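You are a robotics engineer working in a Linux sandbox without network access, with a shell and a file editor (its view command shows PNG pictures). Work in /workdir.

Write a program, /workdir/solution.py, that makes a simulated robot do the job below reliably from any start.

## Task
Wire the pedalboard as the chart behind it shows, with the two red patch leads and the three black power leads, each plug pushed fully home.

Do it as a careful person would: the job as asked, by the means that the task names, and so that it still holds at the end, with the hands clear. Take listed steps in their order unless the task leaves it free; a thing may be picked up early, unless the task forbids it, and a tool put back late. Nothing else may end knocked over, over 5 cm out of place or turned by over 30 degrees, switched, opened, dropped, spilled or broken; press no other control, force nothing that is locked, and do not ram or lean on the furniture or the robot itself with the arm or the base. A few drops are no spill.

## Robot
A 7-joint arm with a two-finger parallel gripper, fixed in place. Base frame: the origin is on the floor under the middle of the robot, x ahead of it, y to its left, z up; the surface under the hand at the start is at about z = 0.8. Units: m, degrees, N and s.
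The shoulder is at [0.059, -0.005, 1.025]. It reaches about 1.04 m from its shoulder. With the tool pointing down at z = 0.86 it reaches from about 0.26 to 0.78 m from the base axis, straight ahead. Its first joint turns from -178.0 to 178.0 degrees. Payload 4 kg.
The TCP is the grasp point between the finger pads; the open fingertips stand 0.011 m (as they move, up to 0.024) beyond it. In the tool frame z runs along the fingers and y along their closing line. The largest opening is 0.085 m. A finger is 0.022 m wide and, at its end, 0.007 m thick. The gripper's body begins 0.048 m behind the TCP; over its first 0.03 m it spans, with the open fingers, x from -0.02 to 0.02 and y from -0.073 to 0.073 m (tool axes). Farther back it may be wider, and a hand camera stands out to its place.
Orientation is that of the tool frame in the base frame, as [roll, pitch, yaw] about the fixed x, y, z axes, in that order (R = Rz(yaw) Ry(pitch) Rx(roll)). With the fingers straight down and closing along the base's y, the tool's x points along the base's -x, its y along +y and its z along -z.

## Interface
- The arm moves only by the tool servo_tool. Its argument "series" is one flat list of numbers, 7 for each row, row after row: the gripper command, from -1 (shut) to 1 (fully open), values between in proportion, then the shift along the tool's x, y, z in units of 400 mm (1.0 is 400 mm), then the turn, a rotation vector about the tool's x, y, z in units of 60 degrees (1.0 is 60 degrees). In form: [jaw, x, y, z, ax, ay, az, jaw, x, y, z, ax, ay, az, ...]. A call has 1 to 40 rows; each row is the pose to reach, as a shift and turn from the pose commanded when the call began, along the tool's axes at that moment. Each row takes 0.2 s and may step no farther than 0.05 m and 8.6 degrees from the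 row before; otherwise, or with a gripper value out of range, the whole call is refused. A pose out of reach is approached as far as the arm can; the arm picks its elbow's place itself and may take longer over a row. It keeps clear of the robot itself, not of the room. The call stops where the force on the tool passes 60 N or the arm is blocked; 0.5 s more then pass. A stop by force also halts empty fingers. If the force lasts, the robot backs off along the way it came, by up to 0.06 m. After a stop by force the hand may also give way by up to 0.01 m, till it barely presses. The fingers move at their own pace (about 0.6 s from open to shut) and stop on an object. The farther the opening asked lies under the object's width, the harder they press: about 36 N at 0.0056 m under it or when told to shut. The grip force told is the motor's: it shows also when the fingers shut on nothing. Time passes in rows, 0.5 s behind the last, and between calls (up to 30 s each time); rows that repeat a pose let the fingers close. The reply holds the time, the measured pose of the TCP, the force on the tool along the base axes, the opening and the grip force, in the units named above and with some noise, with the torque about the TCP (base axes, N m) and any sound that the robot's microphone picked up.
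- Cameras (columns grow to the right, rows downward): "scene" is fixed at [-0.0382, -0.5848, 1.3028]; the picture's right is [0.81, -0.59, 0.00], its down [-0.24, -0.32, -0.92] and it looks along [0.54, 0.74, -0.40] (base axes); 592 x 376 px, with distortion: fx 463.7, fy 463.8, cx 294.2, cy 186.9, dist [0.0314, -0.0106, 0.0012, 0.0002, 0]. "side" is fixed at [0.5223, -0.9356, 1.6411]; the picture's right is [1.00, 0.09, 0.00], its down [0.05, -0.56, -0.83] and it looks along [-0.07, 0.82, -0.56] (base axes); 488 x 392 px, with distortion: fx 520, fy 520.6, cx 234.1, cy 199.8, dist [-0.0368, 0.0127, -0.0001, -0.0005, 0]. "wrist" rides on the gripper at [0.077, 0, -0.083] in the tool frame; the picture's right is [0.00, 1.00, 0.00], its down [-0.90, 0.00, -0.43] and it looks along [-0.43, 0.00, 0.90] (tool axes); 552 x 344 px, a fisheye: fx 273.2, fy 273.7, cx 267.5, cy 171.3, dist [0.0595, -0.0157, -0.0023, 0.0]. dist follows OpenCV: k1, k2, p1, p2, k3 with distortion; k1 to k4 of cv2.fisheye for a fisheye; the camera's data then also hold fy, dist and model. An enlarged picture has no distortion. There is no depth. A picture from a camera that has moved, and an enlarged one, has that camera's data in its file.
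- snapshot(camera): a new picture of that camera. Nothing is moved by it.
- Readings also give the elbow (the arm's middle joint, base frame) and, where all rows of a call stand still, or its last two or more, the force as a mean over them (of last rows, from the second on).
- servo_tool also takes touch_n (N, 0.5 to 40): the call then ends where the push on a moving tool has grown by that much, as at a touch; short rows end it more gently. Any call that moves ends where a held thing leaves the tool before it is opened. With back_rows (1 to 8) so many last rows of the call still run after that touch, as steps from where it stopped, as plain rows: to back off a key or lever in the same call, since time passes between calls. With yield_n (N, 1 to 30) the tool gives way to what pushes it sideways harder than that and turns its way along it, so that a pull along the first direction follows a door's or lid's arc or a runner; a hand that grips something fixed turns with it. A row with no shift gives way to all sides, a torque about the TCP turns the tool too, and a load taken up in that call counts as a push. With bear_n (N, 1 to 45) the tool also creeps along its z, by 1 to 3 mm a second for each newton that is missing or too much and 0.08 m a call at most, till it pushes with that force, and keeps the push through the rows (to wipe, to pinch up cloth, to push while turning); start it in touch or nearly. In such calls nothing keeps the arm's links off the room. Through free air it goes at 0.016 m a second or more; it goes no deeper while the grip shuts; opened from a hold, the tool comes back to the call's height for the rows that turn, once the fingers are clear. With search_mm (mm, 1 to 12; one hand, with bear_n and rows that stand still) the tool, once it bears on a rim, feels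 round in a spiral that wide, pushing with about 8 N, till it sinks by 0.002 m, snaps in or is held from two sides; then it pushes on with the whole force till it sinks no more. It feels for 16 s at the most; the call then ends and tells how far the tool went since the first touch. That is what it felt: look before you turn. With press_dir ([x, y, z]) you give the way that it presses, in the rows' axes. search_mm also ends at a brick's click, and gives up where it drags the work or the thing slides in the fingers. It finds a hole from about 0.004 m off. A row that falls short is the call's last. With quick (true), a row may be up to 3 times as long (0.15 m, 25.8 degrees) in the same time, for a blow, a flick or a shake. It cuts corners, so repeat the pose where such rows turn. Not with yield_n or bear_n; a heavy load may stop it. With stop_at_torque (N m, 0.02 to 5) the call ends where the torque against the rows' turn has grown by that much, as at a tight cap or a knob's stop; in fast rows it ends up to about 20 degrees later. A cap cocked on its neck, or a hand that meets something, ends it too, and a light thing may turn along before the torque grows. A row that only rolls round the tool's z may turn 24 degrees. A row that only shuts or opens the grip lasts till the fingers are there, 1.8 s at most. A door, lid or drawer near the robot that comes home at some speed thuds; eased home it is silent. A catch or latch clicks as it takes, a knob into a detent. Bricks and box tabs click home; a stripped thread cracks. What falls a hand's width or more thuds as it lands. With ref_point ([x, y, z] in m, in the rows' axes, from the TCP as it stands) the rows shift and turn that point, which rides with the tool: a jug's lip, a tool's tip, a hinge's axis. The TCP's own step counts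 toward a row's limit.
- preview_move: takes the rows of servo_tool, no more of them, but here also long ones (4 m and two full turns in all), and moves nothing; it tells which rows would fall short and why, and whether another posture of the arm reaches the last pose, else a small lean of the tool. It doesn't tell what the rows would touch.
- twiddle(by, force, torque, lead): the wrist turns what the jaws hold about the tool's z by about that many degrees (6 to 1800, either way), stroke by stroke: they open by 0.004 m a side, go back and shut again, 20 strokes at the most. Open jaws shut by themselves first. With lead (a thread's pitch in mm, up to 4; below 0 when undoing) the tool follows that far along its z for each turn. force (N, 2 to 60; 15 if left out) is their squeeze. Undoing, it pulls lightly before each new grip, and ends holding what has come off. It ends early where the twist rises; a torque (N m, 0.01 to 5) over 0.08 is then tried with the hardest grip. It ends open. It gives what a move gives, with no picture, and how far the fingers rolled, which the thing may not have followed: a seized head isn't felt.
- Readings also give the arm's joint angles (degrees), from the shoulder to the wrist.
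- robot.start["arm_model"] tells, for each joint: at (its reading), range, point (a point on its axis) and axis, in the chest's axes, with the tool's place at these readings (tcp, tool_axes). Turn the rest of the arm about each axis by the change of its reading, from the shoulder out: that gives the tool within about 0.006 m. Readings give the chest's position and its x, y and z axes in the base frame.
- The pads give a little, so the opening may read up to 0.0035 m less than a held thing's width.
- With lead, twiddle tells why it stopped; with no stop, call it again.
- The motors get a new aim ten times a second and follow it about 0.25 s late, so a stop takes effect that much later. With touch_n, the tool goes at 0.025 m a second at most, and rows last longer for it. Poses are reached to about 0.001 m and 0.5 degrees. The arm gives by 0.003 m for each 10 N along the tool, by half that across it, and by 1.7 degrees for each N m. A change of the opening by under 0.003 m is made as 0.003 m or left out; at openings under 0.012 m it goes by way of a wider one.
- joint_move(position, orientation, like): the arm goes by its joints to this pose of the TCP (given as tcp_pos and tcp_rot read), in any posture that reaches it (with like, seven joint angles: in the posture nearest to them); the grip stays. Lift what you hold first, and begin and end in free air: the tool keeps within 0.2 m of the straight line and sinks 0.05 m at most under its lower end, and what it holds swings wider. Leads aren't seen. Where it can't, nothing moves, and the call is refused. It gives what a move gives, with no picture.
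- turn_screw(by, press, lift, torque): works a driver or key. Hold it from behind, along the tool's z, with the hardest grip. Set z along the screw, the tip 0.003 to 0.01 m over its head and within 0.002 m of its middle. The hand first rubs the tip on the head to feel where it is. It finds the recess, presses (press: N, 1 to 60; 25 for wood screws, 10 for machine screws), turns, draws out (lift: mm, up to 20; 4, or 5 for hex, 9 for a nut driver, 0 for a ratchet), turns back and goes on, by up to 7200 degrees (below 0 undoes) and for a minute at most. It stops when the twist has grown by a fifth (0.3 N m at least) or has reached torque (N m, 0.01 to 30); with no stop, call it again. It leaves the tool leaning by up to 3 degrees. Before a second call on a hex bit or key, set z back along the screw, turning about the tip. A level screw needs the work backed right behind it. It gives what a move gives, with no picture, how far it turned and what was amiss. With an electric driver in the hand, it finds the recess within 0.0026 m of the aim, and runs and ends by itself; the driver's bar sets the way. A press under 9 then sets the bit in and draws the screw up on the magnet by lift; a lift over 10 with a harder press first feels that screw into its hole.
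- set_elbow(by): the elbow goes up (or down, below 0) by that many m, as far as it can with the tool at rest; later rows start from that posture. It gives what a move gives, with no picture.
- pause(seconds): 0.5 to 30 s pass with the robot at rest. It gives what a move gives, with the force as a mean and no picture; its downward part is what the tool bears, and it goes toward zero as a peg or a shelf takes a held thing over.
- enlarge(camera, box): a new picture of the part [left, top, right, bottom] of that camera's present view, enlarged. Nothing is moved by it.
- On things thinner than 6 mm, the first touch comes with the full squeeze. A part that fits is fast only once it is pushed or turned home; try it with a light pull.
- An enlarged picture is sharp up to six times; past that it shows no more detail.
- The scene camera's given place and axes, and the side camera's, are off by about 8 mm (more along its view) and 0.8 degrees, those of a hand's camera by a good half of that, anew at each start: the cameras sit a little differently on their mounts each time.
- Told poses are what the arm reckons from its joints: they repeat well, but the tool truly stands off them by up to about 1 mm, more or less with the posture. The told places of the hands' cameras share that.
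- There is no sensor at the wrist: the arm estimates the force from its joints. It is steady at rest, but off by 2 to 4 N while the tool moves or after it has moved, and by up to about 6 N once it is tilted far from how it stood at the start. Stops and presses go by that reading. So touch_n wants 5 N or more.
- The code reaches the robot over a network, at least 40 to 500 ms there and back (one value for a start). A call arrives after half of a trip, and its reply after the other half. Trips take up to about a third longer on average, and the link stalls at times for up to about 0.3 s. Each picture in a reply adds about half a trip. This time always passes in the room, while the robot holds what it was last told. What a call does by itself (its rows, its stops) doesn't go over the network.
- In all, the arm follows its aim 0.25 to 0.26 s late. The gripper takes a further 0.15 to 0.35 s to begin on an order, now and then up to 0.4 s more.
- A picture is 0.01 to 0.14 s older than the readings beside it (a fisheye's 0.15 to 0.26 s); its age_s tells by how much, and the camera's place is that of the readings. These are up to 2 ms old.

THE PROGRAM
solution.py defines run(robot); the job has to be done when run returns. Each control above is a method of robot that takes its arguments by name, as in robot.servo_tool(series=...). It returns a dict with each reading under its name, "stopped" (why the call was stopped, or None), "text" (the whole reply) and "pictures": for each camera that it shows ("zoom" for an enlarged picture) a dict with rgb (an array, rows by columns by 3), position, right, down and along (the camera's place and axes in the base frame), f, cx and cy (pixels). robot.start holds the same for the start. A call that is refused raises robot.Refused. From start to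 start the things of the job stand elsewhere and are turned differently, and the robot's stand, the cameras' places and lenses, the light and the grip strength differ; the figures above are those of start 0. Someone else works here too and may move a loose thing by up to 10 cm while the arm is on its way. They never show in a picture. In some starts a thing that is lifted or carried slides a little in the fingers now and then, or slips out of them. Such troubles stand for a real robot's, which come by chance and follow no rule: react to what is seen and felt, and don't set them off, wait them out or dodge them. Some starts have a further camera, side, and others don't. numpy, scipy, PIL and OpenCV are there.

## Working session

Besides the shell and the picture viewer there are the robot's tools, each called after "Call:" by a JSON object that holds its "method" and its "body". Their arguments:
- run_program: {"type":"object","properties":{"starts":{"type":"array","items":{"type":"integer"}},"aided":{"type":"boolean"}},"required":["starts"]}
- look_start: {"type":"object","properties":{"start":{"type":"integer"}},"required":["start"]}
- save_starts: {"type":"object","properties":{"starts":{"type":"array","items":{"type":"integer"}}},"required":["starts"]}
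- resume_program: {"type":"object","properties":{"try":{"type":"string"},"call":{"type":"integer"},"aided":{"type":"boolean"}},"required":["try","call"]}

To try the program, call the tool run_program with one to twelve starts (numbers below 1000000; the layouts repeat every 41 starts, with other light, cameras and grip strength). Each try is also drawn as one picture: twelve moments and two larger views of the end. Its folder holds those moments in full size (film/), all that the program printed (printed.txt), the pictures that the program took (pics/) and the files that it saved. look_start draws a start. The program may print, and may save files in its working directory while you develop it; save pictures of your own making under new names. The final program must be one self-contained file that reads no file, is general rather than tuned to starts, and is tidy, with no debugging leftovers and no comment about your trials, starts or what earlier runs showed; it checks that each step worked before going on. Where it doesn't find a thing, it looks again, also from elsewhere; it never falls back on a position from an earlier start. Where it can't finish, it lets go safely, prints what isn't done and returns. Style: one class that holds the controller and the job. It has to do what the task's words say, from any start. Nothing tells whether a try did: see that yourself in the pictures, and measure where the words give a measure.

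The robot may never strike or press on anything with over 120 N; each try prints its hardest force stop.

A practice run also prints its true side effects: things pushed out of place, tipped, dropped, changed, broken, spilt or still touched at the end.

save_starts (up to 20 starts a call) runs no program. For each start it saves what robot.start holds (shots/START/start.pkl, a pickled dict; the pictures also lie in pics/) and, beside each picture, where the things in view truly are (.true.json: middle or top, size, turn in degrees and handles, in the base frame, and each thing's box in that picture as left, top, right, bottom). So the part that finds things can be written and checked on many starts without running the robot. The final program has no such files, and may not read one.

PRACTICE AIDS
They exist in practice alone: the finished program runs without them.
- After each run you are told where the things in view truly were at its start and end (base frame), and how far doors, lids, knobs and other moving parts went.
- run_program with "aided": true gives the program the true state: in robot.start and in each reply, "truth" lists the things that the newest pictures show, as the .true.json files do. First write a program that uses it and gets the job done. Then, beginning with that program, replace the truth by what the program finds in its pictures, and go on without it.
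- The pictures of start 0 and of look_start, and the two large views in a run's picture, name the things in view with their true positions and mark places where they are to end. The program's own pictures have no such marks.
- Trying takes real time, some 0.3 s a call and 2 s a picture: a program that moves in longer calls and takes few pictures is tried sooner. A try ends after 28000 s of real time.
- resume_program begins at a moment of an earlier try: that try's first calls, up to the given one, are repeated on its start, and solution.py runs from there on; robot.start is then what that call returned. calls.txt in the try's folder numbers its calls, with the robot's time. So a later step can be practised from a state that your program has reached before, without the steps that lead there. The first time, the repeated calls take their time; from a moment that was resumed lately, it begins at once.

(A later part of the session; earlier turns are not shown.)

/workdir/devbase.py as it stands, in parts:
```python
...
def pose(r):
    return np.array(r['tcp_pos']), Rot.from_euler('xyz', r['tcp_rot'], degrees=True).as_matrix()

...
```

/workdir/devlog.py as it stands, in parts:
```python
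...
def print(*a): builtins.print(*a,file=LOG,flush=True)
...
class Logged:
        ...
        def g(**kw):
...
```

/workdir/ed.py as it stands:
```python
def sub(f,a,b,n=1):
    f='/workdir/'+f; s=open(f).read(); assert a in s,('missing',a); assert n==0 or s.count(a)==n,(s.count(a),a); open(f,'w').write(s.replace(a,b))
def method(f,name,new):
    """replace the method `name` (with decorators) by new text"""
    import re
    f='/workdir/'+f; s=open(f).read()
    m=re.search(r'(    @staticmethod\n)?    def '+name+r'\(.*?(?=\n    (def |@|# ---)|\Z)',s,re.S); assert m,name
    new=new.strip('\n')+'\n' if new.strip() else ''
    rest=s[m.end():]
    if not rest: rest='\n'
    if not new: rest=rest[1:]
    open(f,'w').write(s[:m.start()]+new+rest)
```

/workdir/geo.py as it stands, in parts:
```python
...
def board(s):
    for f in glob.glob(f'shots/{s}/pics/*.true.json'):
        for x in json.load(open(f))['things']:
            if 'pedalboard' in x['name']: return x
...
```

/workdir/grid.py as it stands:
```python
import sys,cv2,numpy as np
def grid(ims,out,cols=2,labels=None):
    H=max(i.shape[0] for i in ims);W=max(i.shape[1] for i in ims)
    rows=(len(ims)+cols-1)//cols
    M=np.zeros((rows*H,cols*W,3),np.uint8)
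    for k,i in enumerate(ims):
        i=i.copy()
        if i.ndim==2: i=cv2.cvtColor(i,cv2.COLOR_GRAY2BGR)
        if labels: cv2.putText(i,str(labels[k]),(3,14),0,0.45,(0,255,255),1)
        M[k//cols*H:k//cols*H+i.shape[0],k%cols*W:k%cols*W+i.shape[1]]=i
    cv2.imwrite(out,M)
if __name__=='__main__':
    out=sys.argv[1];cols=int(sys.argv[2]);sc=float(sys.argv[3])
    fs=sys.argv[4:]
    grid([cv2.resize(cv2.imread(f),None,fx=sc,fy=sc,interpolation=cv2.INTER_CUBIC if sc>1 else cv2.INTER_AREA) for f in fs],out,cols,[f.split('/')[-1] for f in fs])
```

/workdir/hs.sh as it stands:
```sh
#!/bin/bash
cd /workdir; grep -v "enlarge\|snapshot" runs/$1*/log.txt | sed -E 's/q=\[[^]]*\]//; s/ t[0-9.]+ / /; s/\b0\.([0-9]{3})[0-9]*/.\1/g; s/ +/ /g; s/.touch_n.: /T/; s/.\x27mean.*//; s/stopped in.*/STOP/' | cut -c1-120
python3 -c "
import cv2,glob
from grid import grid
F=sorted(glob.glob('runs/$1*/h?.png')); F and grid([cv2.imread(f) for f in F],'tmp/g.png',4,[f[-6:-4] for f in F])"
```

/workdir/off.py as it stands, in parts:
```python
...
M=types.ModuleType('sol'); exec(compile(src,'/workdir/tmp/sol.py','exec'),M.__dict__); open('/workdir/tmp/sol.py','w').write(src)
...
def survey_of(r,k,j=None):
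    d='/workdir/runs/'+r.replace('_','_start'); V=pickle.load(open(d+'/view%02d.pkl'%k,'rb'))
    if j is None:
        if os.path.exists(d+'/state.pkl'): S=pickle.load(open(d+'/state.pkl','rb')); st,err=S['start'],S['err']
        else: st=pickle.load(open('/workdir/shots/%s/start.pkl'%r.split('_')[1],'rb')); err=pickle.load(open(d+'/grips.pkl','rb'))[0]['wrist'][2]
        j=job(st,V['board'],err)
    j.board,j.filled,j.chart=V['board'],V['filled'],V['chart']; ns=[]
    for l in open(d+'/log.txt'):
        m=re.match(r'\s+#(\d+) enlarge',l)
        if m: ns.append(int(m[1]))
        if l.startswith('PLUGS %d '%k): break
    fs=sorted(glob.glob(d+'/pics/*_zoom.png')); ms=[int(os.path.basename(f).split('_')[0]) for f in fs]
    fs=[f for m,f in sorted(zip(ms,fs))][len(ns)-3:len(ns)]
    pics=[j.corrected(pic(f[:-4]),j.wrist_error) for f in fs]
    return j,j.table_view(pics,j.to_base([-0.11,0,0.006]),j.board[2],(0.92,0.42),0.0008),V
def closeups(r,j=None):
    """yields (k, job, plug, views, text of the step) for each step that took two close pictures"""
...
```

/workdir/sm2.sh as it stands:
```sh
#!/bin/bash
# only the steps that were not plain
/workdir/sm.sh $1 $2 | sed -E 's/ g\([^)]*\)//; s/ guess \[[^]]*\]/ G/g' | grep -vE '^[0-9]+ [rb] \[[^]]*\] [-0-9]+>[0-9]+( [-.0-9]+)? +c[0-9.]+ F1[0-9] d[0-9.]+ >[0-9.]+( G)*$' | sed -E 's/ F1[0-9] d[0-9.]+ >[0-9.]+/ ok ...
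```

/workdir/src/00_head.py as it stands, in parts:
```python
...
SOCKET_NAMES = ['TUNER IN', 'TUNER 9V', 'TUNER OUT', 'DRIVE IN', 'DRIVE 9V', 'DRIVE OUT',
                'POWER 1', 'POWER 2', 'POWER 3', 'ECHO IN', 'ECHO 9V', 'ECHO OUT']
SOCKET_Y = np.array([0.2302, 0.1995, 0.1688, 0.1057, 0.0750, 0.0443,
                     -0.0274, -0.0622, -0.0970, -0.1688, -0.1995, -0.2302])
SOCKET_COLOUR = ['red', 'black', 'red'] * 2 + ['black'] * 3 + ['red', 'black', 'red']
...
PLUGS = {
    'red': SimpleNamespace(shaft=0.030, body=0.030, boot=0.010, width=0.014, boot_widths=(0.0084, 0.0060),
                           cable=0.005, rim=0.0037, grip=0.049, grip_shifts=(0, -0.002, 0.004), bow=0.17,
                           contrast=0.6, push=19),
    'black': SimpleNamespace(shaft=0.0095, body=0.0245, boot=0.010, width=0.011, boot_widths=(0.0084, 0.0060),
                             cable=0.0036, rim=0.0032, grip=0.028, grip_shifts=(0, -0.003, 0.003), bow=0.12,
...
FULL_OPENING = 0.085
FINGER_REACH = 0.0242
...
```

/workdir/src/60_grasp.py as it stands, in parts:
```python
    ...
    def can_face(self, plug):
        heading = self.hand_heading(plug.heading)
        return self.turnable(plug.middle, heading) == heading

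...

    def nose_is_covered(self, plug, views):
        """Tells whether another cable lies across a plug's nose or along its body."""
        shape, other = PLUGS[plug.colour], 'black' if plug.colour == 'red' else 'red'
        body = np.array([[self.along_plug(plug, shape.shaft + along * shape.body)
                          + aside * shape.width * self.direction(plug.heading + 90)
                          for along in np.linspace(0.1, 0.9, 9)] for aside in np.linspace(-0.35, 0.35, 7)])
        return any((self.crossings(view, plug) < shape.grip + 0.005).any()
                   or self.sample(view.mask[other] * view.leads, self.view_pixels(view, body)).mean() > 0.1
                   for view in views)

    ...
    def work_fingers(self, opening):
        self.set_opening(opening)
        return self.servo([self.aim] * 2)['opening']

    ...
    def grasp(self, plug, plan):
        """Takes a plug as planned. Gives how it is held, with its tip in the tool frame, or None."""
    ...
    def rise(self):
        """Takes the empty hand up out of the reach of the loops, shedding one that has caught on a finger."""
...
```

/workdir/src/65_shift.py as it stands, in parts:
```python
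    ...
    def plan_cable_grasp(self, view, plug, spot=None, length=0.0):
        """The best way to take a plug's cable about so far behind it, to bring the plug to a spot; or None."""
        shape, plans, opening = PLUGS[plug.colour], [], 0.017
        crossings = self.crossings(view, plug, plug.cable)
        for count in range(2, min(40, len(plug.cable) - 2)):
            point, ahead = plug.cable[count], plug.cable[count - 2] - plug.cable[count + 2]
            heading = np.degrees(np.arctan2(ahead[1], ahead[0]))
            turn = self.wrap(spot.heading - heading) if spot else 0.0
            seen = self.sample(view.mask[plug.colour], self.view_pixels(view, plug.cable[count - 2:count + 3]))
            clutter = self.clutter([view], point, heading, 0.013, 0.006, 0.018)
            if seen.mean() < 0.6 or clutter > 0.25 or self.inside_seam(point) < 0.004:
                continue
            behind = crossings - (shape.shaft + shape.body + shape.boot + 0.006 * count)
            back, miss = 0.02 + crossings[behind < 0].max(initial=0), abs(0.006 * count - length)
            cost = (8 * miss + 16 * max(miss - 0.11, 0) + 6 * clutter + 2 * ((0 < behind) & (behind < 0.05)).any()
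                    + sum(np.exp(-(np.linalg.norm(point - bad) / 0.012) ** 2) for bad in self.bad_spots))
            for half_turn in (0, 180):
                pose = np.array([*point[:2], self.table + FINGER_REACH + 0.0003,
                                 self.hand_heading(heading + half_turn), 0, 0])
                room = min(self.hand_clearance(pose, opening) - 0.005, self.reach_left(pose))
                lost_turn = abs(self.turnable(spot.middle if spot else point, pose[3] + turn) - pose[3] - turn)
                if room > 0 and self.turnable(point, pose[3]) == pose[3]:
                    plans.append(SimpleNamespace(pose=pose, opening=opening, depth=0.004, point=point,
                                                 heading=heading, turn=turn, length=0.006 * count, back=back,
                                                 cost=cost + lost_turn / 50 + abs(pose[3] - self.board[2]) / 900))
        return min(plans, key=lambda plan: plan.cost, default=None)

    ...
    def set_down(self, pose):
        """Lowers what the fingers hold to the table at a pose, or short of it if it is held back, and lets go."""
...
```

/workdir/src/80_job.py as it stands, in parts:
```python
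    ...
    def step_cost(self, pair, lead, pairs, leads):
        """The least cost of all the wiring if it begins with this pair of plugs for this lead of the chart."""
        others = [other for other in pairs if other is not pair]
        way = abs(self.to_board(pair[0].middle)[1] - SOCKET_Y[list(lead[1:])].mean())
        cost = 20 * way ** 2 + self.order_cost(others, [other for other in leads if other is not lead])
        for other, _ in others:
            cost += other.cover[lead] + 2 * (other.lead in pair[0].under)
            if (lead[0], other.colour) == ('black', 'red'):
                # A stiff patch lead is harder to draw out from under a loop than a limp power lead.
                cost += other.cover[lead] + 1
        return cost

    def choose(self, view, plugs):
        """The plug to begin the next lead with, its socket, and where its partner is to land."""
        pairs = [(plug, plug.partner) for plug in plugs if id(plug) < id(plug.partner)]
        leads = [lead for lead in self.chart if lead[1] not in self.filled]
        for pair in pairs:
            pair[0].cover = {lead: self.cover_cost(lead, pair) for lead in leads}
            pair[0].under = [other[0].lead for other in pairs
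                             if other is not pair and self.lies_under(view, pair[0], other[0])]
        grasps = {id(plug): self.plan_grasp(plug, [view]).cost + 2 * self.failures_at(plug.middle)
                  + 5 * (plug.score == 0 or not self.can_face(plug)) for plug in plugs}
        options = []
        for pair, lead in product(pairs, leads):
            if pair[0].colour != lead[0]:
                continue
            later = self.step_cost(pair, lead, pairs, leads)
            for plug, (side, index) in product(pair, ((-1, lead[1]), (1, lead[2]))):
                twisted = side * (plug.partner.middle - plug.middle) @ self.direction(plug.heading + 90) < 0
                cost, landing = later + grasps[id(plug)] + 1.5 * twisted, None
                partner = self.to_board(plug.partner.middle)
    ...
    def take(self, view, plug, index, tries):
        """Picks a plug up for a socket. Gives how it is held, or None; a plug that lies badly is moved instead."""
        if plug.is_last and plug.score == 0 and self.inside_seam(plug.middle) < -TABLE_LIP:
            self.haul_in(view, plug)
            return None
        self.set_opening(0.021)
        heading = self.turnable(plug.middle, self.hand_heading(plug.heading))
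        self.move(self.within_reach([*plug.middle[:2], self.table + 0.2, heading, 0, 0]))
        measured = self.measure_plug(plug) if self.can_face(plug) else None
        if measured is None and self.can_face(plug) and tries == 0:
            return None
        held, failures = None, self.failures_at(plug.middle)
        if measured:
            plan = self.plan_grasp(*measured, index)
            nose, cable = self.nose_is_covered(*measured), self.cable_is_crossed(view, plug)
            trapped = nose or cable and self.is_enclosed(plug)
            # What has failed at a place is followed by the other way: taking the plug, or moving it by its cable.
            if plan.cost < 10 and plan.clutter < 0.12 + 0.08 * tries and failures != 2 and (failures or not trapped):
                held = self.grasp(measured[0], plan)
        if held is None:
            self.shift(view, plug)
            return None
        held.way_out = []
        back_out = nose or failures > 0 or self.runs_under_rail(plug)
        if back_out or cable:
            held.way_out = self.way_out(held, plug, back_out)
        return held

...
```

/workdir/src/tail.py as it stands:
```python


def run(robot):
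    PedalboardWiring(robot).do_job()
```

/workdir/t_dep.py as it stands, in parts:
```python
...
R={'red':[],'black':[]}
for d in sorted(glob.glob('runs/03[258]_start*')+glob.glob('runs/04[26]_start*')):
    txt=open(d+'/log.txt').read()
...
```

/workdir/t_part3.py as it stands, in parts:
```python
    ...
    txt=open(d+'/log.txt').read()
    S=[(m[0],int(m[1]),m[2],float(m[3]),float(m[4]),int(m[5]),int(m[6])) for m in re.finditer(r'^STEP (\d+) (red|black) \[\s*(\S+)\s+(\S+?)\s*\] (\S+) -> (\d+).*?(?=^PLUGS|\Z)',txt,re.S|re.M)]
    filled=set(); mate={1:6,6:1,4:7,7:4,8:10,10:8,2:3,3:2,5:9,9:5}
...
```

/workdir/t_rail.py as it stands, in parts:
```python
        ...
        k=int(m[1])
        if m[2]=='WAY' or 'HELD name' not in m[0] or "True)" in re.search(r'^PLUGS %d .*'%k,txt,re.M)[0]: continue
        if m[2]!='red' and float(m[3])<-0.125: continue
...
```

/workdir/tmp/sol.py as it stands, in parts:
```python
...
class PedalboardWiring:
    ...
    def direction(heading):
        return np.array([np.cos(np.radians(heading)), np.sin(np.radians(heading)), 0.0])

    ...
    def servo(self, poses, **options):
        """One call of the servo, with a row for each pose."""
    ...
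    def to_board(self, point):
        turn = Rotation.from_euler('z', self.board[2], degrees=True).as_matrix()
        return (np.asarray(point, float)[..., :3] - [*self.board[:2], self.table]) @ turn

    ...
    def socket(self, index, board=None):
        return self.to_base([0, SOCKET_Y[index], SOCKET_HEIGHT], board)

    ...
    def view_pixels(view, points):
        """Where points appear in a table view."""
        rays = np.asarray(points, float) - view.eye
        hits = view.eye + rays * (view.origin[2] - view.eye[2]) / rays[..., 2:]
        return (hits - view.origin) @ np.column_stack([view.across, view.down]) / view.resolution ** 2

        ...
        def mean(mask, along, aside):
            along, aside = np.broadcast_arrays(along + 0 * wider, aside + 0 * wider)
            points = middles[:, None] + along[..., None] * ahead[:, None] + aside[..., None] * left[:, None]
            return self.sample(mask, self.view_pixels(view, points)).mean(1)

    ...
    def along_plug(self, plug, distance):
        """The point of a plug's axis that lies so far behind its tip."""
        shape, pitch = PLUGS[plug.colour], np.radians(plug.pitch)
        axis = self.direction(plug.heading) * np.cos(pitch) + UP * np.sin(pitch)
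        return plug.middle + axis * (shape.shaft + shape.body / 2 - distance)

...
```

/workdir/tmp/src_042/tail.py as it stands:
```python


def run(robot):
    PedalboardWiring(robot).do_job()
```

Call:
{"method": "resume_program", "body": {"try": "048_start173", "call": 603}}

```text
start 173: the program ran to its end; ended at 1256 s after 7 calls; force stops 0; side effects: none; picture: runs/050_start173/film.png
truly, at the start (base frame, m): red patch lead middle [0.477, 0.253, 0.803]; patch plug middle [0.446, 0.137, 0.807], turned 96.0 degrees; patch plug middle [0.494, 0.135, 0.807], turned 166.0 degrees; red patch lead middle [0.521, -0.097, 0.803]; patch plug middle [0.463, 0.008, 0.807], turned -179.0 degrees; patch plug middle [0.509, 0.022, 0.807], turned 174.0 degrees; black power lead middle [0.367, 0.361, 0.802]; power plug middle [0.364, 0.249, 0.805], turned 15.0 degrees; power plug middle [0.411, 0.258, 0.805], turned 24.0 degrees; black power lead middle [0.407, -0.05, 0.802]; power plug middle [0.37, 0.055, 0.805], turned 176.0 degrees; power plug middle [0.418, 0.061, 0.805], turned 72.0 degrees; black power lead middle [0.419, -0.216, 0.802]; power plug middle [0.416, -0.105, 0.806], turned -117.0 degrees; power plug middle [0.463, -0.114, 0.805], turned 27.0 degrees; pedalboard middle [0.609, -0.047, 0.845], turned -89.0 degrees
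truly, at the end (base frame, m): red patch lead middle [0.427, 0.087, 0.826]; patch plug middle [0.541, 0.057, 0.849], turned -105.0 degrees; patch plug middle [0.54, 0.12, 0.849], turned 94.0 degrees; red patch lead middle [0.443, -0.112, 0.833]; patch plug middle [0.543, -0.005, 0.849], turned -78.0 degrees; patch plug middle [0.548, -0.218, 0.849], turned 90.0 degrees; black power lead middle [0.454, 0.014, 0.862]; power plug middle [0.537, -0.077, 0.85], turned 89.0 degrees; power plug middle [0.531, 0.15, 0.849], turned 23.0 degrees; black power lead middle [0.419, 0.034, 0.825]; power plug middle [0.535, 0.026, 0.849], turned -89.0 degrees; power plug middle [0.473, -0.071, 0.808], turned 59.0 degrees; black power lead middle [0.365, -0.281, 0.803]; power plug middle [0.359, -0.163, 0.806], turned 177.0 degrees; power plug middle [0.445, -0.195, 0.806], turned 148.0 degrees; pedalboard middle [0.609, -0.047, 0.845], turned -89.0 degrees
```

```bash
cd /workdir && ./hs.sh 050
```

```text
 #1 servo26 {T7.0} b=[-.081 -.013 .145] rot=[-179.8, 0.0, 148.1] F=[2.7, 4.1, -0.7] op=0.02 STOP
 #2 servo6 b=[-.081 -.015 .130] rot=[-179.9, -0.1, 148.1] F=[0.4, 2.7, 1.7] op=.019 
 #3 servo12 {T7.0} b=[-.038 .010 .129] rot=[-179.9, -0.1, 148.1] F=[0.7, 0.5, 1.5] op=.019 
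 #4 servo2 b=[-.038 .010 .129] rot=[-179.9, -0.1, 148.1] F=[0.6, 0.5, 1.5] op=.049 
 #6 servo26 {T7.0} b=[-.038 .010 .241 ] rot=[-179.9, -0.1, 148.1] F=[0.1, 0.3, 1.4] op=.049 
NOTE RISESTOP
```

```bash
cd /workdir && cat > t_cu.py <<'E'
from off import *
ims=[];L=[]
for a in sys.argv[1:]:
    r,ks=a.split(':'); ks=[int(k) for k in ks.split(',')]
    for k,j,p,views,t in closeups(r):
        if k in ks:
            v=views[0]; im=np.dstack([np.clip(v.shade,0,1)]*3); im[...,2]=np.maximum(im[...,2],v.mask['red'])
            im=(im*255).astype(np.uint8).copy(); a_,b_=j.view_pixels(v,[j.along_plug(p,0),j.along_plug(p,0.044)]).astype(int)
            for q in (a_,b_): cv2.circle(im,tuple(map(int,q)),2,(0,255,0),-1)
            ims.append(cv2.resize(im[40:-20,70:-70],None,fx=0.85,fy=0.85)); L.append('%s:%d'%(r[4:],k))
grid(ims,'tmp/g.png',6,L)
E
python3 t_cu.py 046_131:14,15,16 046_132:22,23,27,28 048_173:17,18,19,20,21
```

```text
(no output)
```

View /workdir/tmp/g.png

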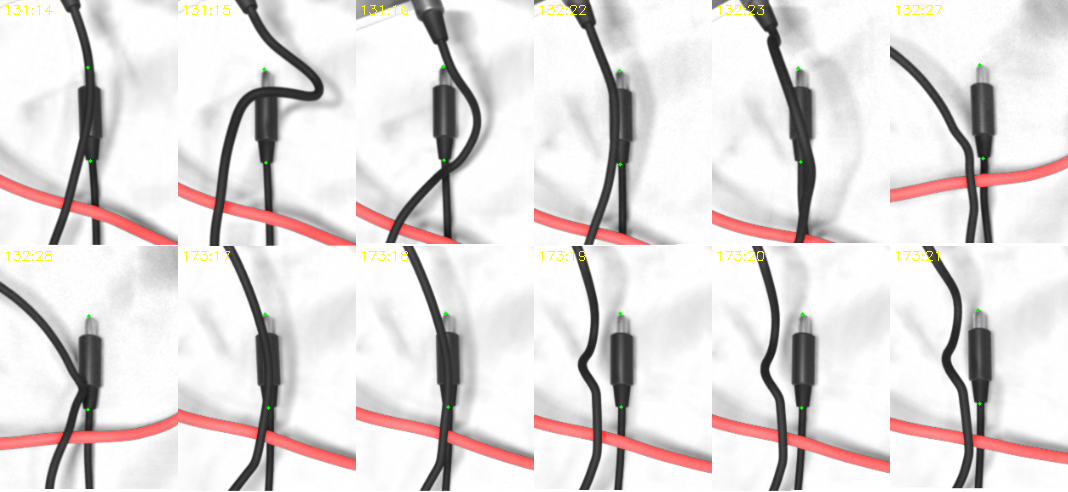

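```bash
cd /workdir && cat > t_zone.py <<'E'
from off import *
SY=M.SOCKET_Y; out=[]; order=[]
for d in sorted(glob.glob('runs/03[258]_start*')+glob.glob('runs/04[268]_start*')):
    txt=open(d+'/log.txt').read(); filled=[]; extra={}
    for m in re.finditer(r'^STEP (\d+) (red|black) \[\s*(\S+)\s+(\S+?)\s*\] (\S+) -> (\d+).*?(?=^PLUGS|\Z)',txt,re.S|re.M):
        t=m[0].split('RESEAT')[0]; x,y,h,i=float(m[3]),float(m[4]),int(m[5]),int(m[6]); ok='PUSH >' in t
        if 'HELD name' in t and filled:
            g=min(filled,key=lambda f:abs(SY[f]-y))
            if x>-0.115 and abs(SY[g]-y)<0.04: out.append((M.SOCKET_COLOUR[g][0],round(x,2),'dy%.3f'%(y-SY[g]),m[2][0],h,g,d[5:].replace('start','')+':'+m[1],'ok' if ok else 'FAIL','draw'*('DRAW' in t)))
        if ok: filled.append(i)
        else: extra[i]=extra.get(i,0)+1
    if 4 in filled and 1 in filled: order.append((filled.index(4)<filled.index(1),extra.get(4,0)+extra.get(7,0),extra.get(1,0)+extra.get(6,0)))
for o in sorted(out): print(*o)
for b in (True,False):
    a=np.array([o[1:] for o in order if o[0]==b]); print('4-7 first' if b else '1-6 first',len(a),a.mean(0),sorted(a.sum(1).tolist()))
E
python3 t_zone.py
```

```text
b -0.11 dy0.006 b -111 4 038_60:20 ok draw
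b -0.11 dy0.017 b 64 1 032_61:10 ok draw
b -0.1 dy-0.002 b -58 6 046_132:27 FAIL draw
b -0.1 dy-0.003 b -53 6 046_132:28 FAIL draw
b -0.1 dy-0.014 b 21 1 048_173:14 ok 
b -0.09 dy0.029 b -34 8 048_199:18 ok 
b -0.09 dy0.033 r -83 4 032_41:6 ok 
b -0.09 dy0.035 r 47 1 042_80:14 ok 
b -0.09 dy0.036 b -52 8 046_146:12 ok 
b -0.08 dy-0.037 r 88 7 046_125:7 ok 
b -0.08 dy0.009 b -35 6 048_173:21 FAIL draw
b -0.08 dy0.010 b -31 6 048_173:20 FAIL draw
b -0.08 dy0.011 b -29 6 048_173:18 FAIL draw
b -0.08 dy0.037 r -56 10 048_203:8 ok 
b -0.07 dy-0.026 r 124 6 032_45:8 ok 
b -0.07 dy-0.030 b 55 6 046_132:18 ok draw
b -0.06 dy-0.033 r 99 6 046_133:6 ok 
b -0.06 dy0.006 b -25 6 046_132:22 FAIL draw
b -0.06 dy0.008 b -33 6 046_132:25 FAIL draw
b -0.06 dy0.008 b -29 6 046_132:23 FAIL draw
b -0.06 dy0.013 b -26 6 046_131:15 FAIL draw
b -0.06 dy0.013 b -23 6 046_131:14 FAIL draw
b -0.06 dy0.032 r 38 1 038_48:14 ok draw
b -0.06 dy0.033 r 41 1 032_56:5 ok draw
r -0.11 dy-0.033 b 88 9 035_94:10 ok 
r -0.11 dy-0.039 b -49 9 032_59:13 ok 
r -0.11 dy0.021 b -92 2 035_75:12 ok draw
r -0.11 dy0.033 b -18 2 048_179:13 ok 
r -0.1 dy-0.011 b 57 5 046_129:11 ok draw
r -0.1 dy-0.021 b -104 2 048_194:14 ok 
r -0.1 dy-0.032 b -42 9 035_75:8 ok draw
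r -0.1 dy-0.033 b 95 9 032_53:9 ok 
r -0.1 dy-0.036 b -46 9 048_182:11 ok 
r -0.1 dy0.005 b 85 5 035_63:11 ok draw
r -0.1 dy0.014 b 43 5 035_79:6 ok 
r -0.1 dy0.037 r -73 5 042_80:12 ok draw
r -0.09 dy0.016 r -118 5 038_48:11 FAIL draw
r -0.09 dy0.017 r -116 5 038_48:12 ok draw
r -0.09 dy0.018 r -110 5 042_89:13 ok 
r -0.09 dy0.023 r -113 5 038_48:8 FAIL 
r -0.09 dy0.025 r -112 5 042_89:10 FAIL 
r -0.09 dy0.034 r -107 5 042_80:6 FAIL draw
r -0.09 dy0.038 r -104 5 048_171:6 ok draw
r -0.08 dy0.023 b 48 5 038_67:9 ok draw
r -0.08 dy0.032 b -32 2 035_110:14 ok draw
r -0.07 dy-0.021 b -14 3 035_63:13 ok 
r -0.07 dy-0.034 b 29 5 042_74:12 ok draw
r -0.07 dy-0.035 b -37 9 046_125:15 ok 
4-7 first 36 [0.5833 1.3611] [0, 0, 0, 0, 0, 0, 0, 0, 0, 1, 1, 1, 1, 1, 1, 1, 1, 1, 2, 2, 2, 2, 2, 2, 2, 3, 3, 3, 3, 3, 4, 5, 5, 5, 5, 8]
1-6 first 15 [2.5333 1.5333] [0, 0, 0, 0, 1, 2, 2, 2, 2, 4, 4, 4, 6, 15, 19]
```

```bash
cd /workdir && python3 - <<'E'
from ed import *
sub('src/60_grasp.py',"""    def nose_is_covered(self""",'''    def is_overhung(self, point, heading):
        """Tells whether fingers at a point would straddle a cable where it comes down from its socket."""
        x, y, _ = self.to_board(point)
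        return (x > -0.11 and abs(self.direction(heading - self.board[2])[0]) > 0.5
                and any(abs(y - SOCKET_Y[index]) < 0.018 for index in self.filled))

    def nose_is_covered(self''')
sub('src/80_job.py',"""            if (lead[0], other.colour) == ('black', 'red'):
                # A stiff patch lead is harder to draw out from under a loop than a limp power lead.
                cost += other.cover[lead] + 1
""","""            if (lead[0], other.colour) == ('black', 'red'):
                # A stiff patch lead is harder to draw out from under a loop than a limp power lead.
                cost += other.cover[lead] + 1
        for colour, first, second in leads:
            # Of two power leads that cross, the wider one would hang over the place where the other is worked.
            if colour == lead[0] == 'black' and first < lead[2] and lead[1] < second:
                cost += 2 * (second - first < lead[2] - lead[1])
""")
E
cat > t_np.py <<'E'
import re,glob
n=0
for d in sorted(glob.glob('runs/04[268]_start*')):
    txt=open(d+'/log.txt').read()
    for m in re.finditer(r'^STEP (\d+) (red|black|WAY) .*?(?=^PLUGS|\Z)',txt,re.S|re.M):
        s=re.search(r'^SHIFT len (\S+).*?(?=NOTE nopinch)',m[0],re.S|re.M); n+='SHIFT' in m[0]
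        if s:
            L=re.findall(r'servo(\d+) .*?b=\[\s*(\S+)\s+(\S+)\s+([\d.]+)\s*\].*?op=(\S+)',s[0])
            print(d[5:].replace('start','')+':'+m[1],m[2][0],s[1],'xy %.2f %.2f'%(float(L[0][1]),float(L[0][2])),'z%.3f'%min(float(l[3]) for l in L),'op',min(float(l[4]) for l in L),end=' | ')
print(n)
E
python3 t_np.py
```

```text
042_73:10 b 0.024 xy -0.20 0.17 z0.025 op 0.0 | 042_74:6 r 0.012 xy -0.17 -0.07 z0.027 op 0.0169 | 042_77:2 r 0.042 xy -0.19 0.18 z0.030 op 0.0164 | 042_78:10 b 0.024 xy -0.21 0.12 z0.024 op 0.0 | 042_78:17 b 0.042 xy -0.08 -0.07 z0.027 op 0.0177 | 042_80:19 b 0.012 xy -0.16 -0.09 z0.030 op 0.0163 | 042_80:20 b 0.078 xy -0.16 -0.16 z0.028 op 0.0168 | 042_80:22 b 0.150 xy -0.19 -0.17 z0.028 op 0.0168 | 042_80:23 b 0.162 xy -0.19 -0.18 z0.028 op 0.0173 | 046_132:13 b 0.036 xy -0.18 0.09 z0.031 op 0.0166 | 046_132:15 b 0.012 xy -0.19 0.00 z0.025 op 0.0064 | 046_132:24 b 0.108 xy -0.11 0.08 z0.028 op 0.0176 | 046_146:4 r 0.042 xy -0.17 0.22 z0.029 op 0.0164 | 046_146:5 r 0.024 xy -0.15 0.23 z0.030 op 0.0176 | 048_171:13 b 0.072 xy -0.09 0.15 z0.030 op 0.0169 | 048_171:14 b 0.078 xy -0.09 0.13 z0.028 op 0.0173 | 048_171:15 b 0.054 xy -0.11 0.15 z0.030 op 0.0169 | 048_173:9 b 0.024 xy -0.07 0.16 z0.064 op 0.0168 | 048_173:17 b 0.060 xy -0.15 0.02 z0.028 op 0.0173 | 048_173:19 b 0.042 xy -0.13 0.02 z0.028 op 0.0165 | 048_173:22 b 0.090 xy -0.12 0.21 z0.124 op 0.0173 | 048_173:23 b 0.012 xy -0.19 0.04 z0.124 op 0.0165 | 048_173:24 b 0.030 xy -0.14 0.17 z0.126 op 0.0173 | 048_182:5 r 0.036 xy -0.18 0.08 z0.029 op 0.0168 | 048_191:7 r 0.012 xy -0.13 -0.29 z0.027 op 0.0173 | 048_191:13 r 0.012 xy -0.13 -0.28 z0.027 op 0.0168 | 048_191:14 r 0.060 xy -0.12 -0.33 z0.027 op 0.0168 | 048_191:18 b 0.012 xy -0.06 -0.23 z0.024 op 0.0 | 048_191:19 b 0.012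 xy -0.05 -0.20 z0.028 op 0.0173 | 048_197:2 W 0.174 xy -0.21 0.36 z0.025 op 0.0008 | 048_197:3 W 0.192 xy -0.23 0.35 z0.026 op 0.0 | 048_197:8 r 0.012 xy -0.17 -0.07 z0.031 op 0.0164 | 048_199:11 b 0.132 xy -0.17 -0.07 z0.029 op 0.0171 | 048_199:13 b 0.120 xy -0.15 -0.07 z0.030 op 0.0165 | 048_203:16 b 0.078 xy -0.12 0.17 z0.029 op 0.0168 | 186
```

```bash
cd /workdir && python3 - <<'E'
from ed import *
sub('src/80_job.py',"""            # What has failed at a place is followed by the other way: taking the plug, or moving it by its cable.
            if plan.cost < 10 and plan.clutter < 0.12 + 0.08 * tries and failures != 2 and (failures or not trapped):
                held = self.grasp(measured[0], plan)
""","""            # What has failed at a place is followed by the other way: taking the plug, or moving it by its cable.
            shifts_first = 5 if self.is_overhung(plug.middle, plug.heading) else int(trapped)
            if plan.cost < 10 and plan.clutter < 0.12 + 0.08 * tries and shifts_first <= failures != 2:
                held = self.grasp(measured[0], plan)
""")
sub('src/65_shift.py',"""                    + sum(np.exp(-(np.linalg.norm(point - bad) / 0.012) ** 2) for bad in self.bad_spots))
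""","""                    + 3 * self.is_overhung(point, heading)
                    + sum(np.exp(-(np.linalg.norm(point - bad) / 0.018) ** 2) for bad in self.bad_spots))
""")
sub('src/80_job.py',"""                  + 5 * (plug.score == 0 or not self.can_face(plug)) for plug in plugs}
""","""                  + 5 * (plug.score == 0 or not self.can_face(plug) or self.is_overhung(plug.middle, plug.heading))
                  for plug in plugs}
""")
method('src/80_job.py','do_job','''
    def withdraw(self):
        """Lays down what the fingers still hold and leaves the hand open above the table."""
        if self.jaw < -0.9:
            self.set_down(np.r_[self.pose[:2], self.table + FINGER_REACH, self.pose[3], 0, 0])
        self.rise()
        self.work_fingers(FULL_OPENING)

    def do_job(self):
        """Does the job and prints what isn't done."""
        for stages in ((self.prepare, self.wire), (self.withdraw,)):
            try:
                for stage in stages:
                    stage()
            except (Unfinished, self.robot.Refused) as trouble:
                print(f'Stopped: {trouble}.')
        if not self.chart:
            print('Not done: no lead is plugged in.')
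        for colour, first, second in self.chart or []:
            if first not in self.filled or second not in self.filled:
                print(f'Not done: the {colour} lead from {SOCKET_NAMES[first]} to {SOCKET_NAMES[second]}.')
''')
E
./sm2.sh 048 | cut -c1-150 | awk '/^==/{p=($2~/191|171|203|199|197/)} p' | grep -v "c[0-9.]* SPOT [^A-Za-z]* SHIFT [.0-9]* back [.0-9]*\( G\)\?$" | grep -v "DRAW[ne]* ok\( G\)\?$" | sed -E 's/SPOT \[[^]]*\] [-0-9]+ SHIFT/S/; s/ back / /'
```

```text
== 048_start171
1 r [-.11 -.10] 57>5 -.13 c0.0 ok located [0.8 2.3 -0.5]
3 r [-.08 .08] -108>3 .28 c0.0 DRAWn carryfail .01 True [-.07 .12 .15] held
8 r [-.08 .27] 52>2 c0.4 carryfail .01 True [-.09 .27 .07]
9 r [-.08 .27] 52>2 c1.6 DRAWn ok moved [8.4 10.8 -2.8] located [-1.6 1.5 -0.2]
10 b [-.18 -.14] -109>4 nomeasure
11 b [-.18 -.14] -108>4 nomeasure S .06 .07 G
13 b [-.16 .13] -147>1 S .07 .03 nopinch
14 b [-.16 .15] -154>1 S .07 .03 nopinch
15 b [-.17 .15] -147>1 S .05 .03 nopinch
16 b [-.14 .18] 163>1 nomeasure S .04 .07
DONE 10 575
== 048_start191
6 WAY [-.08 -.13] SHIFT .15 .21
7 r [-.12 -.26] 97>5 -.13 c1.3 S .01 .10 nopinch
10 b [-.05 .09] 25>1 c11.8 nose S .10 .02 held
11 b [-.05 .18] 52>1 c12.1 nose S .02 .06
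13 r [-.12 -.26] 98>5 -.13 c1.3 S .01 .10 nopinch
14 r [-.12 -.26] 97>5 -.13 c1.2 S .06 .10 nopinch
17 b [-.10 -.19] -34>10 c0.0 search FAIL d11.8 located [0.4 -0.1 -0.]
18 b [-.02 -.23] -1>10 nomeasure S .01 .02 nopinch
19 b [-.02 -.20] -6>10 nomeasure S .01 .02 nopinch 4:0.6
DONE 10 659
== 048_start197
1 WAY [-.16 .17] SHIFT .17 .02
2 WAY [-.16 .18] SHIFT .17 .02 nopinch
3 WAY [-.16 .17] SHIFT .19 .02 nopinch
6 r [-.11 .27] 60>2 c1.2 F22 d30.8 >34.7 located [1.4 2.3 -0.5]
8 r [-.15 -.10] -53>9 c1.2 S .01 .02 nopinch
DONE 10 477
== 048_start199
4 r [-.13 -.18] -69>9 c2.7 nose S .04 .09
6 b [-.16 .19] -92>6 c0.0 nose S .01 .02
10 b [-.05 -.16] -31>10 nomeasure
11 b [-.05 -.16] -31>10 nomeasure S .13 .16 nopinch
12 b [-.13 -.09] 120>10 nomeasure S .01 .08
13 b [-.05 -.18] -49>10 c11.5 S .12 .15 nopinch
14 b [-.12 -.10] -49>10 nomeasure S .01 .04 held
15 b [-.07 -.22] -68>10 c0.0 DRAW ok moved [2.9 -0.9 0.9] located [-0.5 0.7 -0.4]
DONE 10 539
== 048_start203
1 r [-.09 .12] -108>3 .28 c0.0 DRAWn carryfail .01 True [-.09 .14 .17] held
2 r [-.10 .09] -110>3 .28 c0.0 DRAWn carryfail .01 True [-0.1 .11 .16] held moved [-7.5 -18.4 4.9] located [0. -0.9 -0.9]
3 b [-.11 -.11] 86>10 nomeasure S .01 .02
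7 r [-.07 -.08] -34>9 c0.0 nose S .03 .09
10 b [-.17 .13] 84>4 c0.0 ok located [0.6 2.4 -0.3]
11 r [-.08 .07] -101>3 .28 c0.1 nose S .01 .05
12 r [-.05 .14] -72>2 -.01 c0.3 ok located [0.8 1.6 -0.4]
13 r [-.16 .02] -84>3 c1.9 nose S .01 .09
14 r [-.17 -.03] -89>3 c1.0 DRAW ok located [1.4 2.3 -0.6]
15 b [-.10 .32] -82>1 c0.0 ok moved [3.4 3.9 -0.7] located [-1.3 -0.3 -0.2]
16 b [-.04 .23] 46>6 c10.3 S .07 .11 nopinch
18 b [-.00 .19] -16>6 nomeasure S .09 .02 moved [4.4 1.1 0.5] located [-4.2 -0.9 -0.5]
DONE 10 657
```

```bash
cd /workdir; ./build.sh d5.py; wc -l src/*.py; python3 -c "import ast;ast.parse(open('solution.py').read())"; cat build.sh; cat d5.py
```

```text
1921 solution.py
    90 src/00_head.py
   135 src/10_motion.py
    78 src/20_camera.py
   143 src/30_board.py
    55 src/40_chart.py
   323 src/50_leads.py
   246 src/60_grasp.py
   153 src/65_shift.py
    78 src/67_inhand.py
   184 src/70_insert.py
   278 src/80_job.py
     4 src/tail.py
  1767 total
#!/bin/bash
# usage: build.sh [dev file]
cd /workdir
cat src/[0-9]*.py > solution.py
if [ -n "$1" ]; then cat devlog.py "$1" >> solution.py; else cat src/tail.py >> solution.py; fi
python3 -m py_compile solution.py && wc -l solution.py
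class Dev(PedalboardWiring):
    k=0
    def save_state(s):
        st={k:v for k,v in s.robot.start.items() if k!='truth'}; st['pictures']={n:dict(p,rgb=np.zeros_like(p['rgb'])) for n,p in st['pictures'].items()}
        dump('state',dict(start=st,err=s.wrist_error))
    def prepare(s):
        super().prepare(); s.save_state()
    def loose_plugs(s,view):
        P=super().loose_plugs(view); s.k+=1
        cv2.imwrite('v%02d.png'%s.k,draw(s,view,P)); dump('view%02d'%s.k,dict(view={k:(v.astype(np.float16) if getattr(v,'ndim',0)==2 else v) for k,v in view.__dict__.items() if k!='mask'},mask={k:v.astype(np.float16) for k,v in view.mask.items()},board=s.board,filled=dict(s.filled),chart=s.chart,truth=truth_plugs(s.robot,s)))
        print('PLUGS',s.k,[(p.colour[0],s.to_board(p.middle)[:2].round(3).tolist(),round(s.wrap(p.heading-s.board[2])),round(float(p.score),2),p.is_last) for p in P])
        return P
    def plug_in(s,view,plug,index,landing,tries):
        print('STEP',s.k,plug.colour,s.to_board(plug.middle)[:2].round(3),round(s.wrap(plug.heading-s.board[2])),'->',index,landing)
        return super().plug_in(view,plug,index,landing,tries)
    def grasp(s,plug,plan):
        print('GRASP err',plug_err(s.robot,s,plug),'pose',plan.pose[4:],'op',plan.opening)
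        h=super().grasp(plug,plan); print('HELD',h); s.held=h; return h
    def rise(s):
        n=s.robot.n; super().rise()
        if s.robot.n-n>1: print('NOTE RISESTOP')
    def haul_in(s,view,plug):
        print('NOTE HAUL'); super().haul_in(view,plug)
    def make_way(s,view,plug,lead):
        print('STEP',s.k,'WAY',s.to_board(plug.middle)[:2].round(3)); super().make_way(view,plug,lead)
    def take_cable(s,*a,**k):
        p=super().take_cable(*a,**k); p is None and print('NOTE nopinch'); return p
    def set_down(s,pose):
        if s.reading['stopped']: print('NOTE held')
        super().set_down(pose)
    def plan_cable_grasp(s,view,plug,**k):
        p=super().plan_cable_grasp(view,plug,**k); print('NOTE nocable') if p is None else print('SHIFT len %.3f back %.2f'%(p.length,p.back)); return p
    def free_spot(s,view,plug):
        p=super().free_spot(view,plug); print('SPOT',s.to_board(p.middle)[:2],round(s.wrap(p.heading-s.board[2]))); return p
    def plan_grasp(s,plug,views,*a):
        p=super().plan_grasp(plug,views,*a)
        if len(views)>1: print('PLAN %.2f'%p.cost)
        return p
    def board_has_moved(s):
        b=s.board.copy(); m=super().board_has_moved()
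        if m: print('NOTE moved',((s.board-b)*[1000,1000,1]).round(1))
        return m
    def board_by_colour(s,p):
        r=super().board_by_colour(p); print('COL',None if r is None else ((r-s.board)*[1000,1000,1]).round(1)); return r
    def locate_board(s):
        b=s.board.copy(); super().locate_board(); print('NOTE located',((s.board-b)*[1000,1000,1]).round(1))
    def carry(s,held,index,landing):
        r=super().carry(held,index,landing)
        if not r: print('NOTE carryfail',s.reading['opening'],bool(s.reading['stopped']),s.to_board(s.pose).round(2))
        return r
    def way_out(s,held,p,n):
        print('NOTE DRAW'+'n'*int(n)+'e'*int(s.is_enclosed(p))); return super().way_out(held,p,n)
    def nose_is_covered(s,p,v):
        r=super().nose_is_covered(p,v); r and print('NOTE nose'); return r
    def look_at_grip(s):
        p=super().look_at_grip()
        if s.tip_depth(s.held)>-0.04: return p
        t=nearest_truth(s.robot,s,s.pose[:3]-0.02*UP)
        s.grips.append(dict(pic={k:v for k,v in p.items() if k!='told'},pose=s.pose.copy(),axes=s.axes.copy(),held=s.held.__dict__.copy(),truth=t,board=s.board.copy(),wrist=(s.wrist_place,s.wrist_axes,s.wrist_error))); dump('grips',s.grips)
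        return p
    def line_up(s,held,index):
        h=super().line_up(held,index); h is None and print('NOTE nolineup'); print('HOLE',None if h is None else ((h-[0,SOCKET_Y[index],SOCKET_HEIGHT])*1000).round(1)); return h
    def see_grip(s,pic,h):
        tip,lean=super().see_grip(pic,h); t=nearest_truth(s.robot,s,s.pose[:3]-0.02*UP); c=s.axes.T@(t[1]-s.pose[:3]); L=0.035 if h.colour=='red' else 0.022
        ce=lambda tip,lean:(c-tip-L*np.array([np.cos(np.radians(lean)),0,-np.sin(np.radians(lean))]))*1000
        a,b=ce(h.tip,h.lean),ce(tip,lean)
        d=(tip-h.tip)*1000
        if abs(d[0])>3 or abs(d[2])>2 or abs(h.lean-lean)>2.5: print('GRIP g(%.1f,%.1f,%.0f)'%(d[0],d[2],h.lean-lean))
        if t[0]!='none' and (abs(b[0])>1.5 or abs(b[2])>1.5 or abs(abs(s.pose[4]-lean)-abs(t[2]-90))>2.5): print('GRIP ERR(%.1f,%.1f,%.0f|%d)'%(b[0],b[2],s.pose[4]-lean,t[2]-90))
        return tip,lean
    def press(s,held,force,rows=7,twist=0,**o):
        b=s.snapped; super().press(held,force,rows,twist,**o)
        if o: print('NOTE search')
        if s.snapped and not b: print('PUSH F%d d%.1f'%(force,s.tip_depth(held)*1000))
        if b and force>2 and rows==4: print('PUSH >%.1f'%(s.tip_depth(held)*1000))
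    def reseat(s,i,gap):
        print('NOTE RESEAT',i); super().reseat(i,gap)
    def push_home(s,held,*a):
        r=super().push_home(held,*a)
        if not r: print('PUSH FAIL d%.1f'%(s.tip_depth(held)*1000))
        return r
    def see_seat(s,pic,i):
        g=super().see_seat(pic,i); (g is None or g>0.0005) and print('SEAT %d:%s'%(i,g if g is None else round(g*1000,1))); s.seats.append((i,{k:v for k,v in pic.items() if k!='told'},s.board.copy())); dump('seats',s.seats); return g
    def guess_partner(s,p):
        r=super().guess_partner(p); print('NOTE guess',s.to_board(r.middle)[:2].round(2)); return r
    def measure_plug(s,p):
        r=super().measure_plug(p)
        if r is None: print('NOTE nomeasure')
        return r
def run(robot):
    log=Logged(robot); j=Dev(log); log.job=j; j.grips=[]
    j.seats=[]; j.do_job(); print('DONE',len(j.filled),log.n)
```

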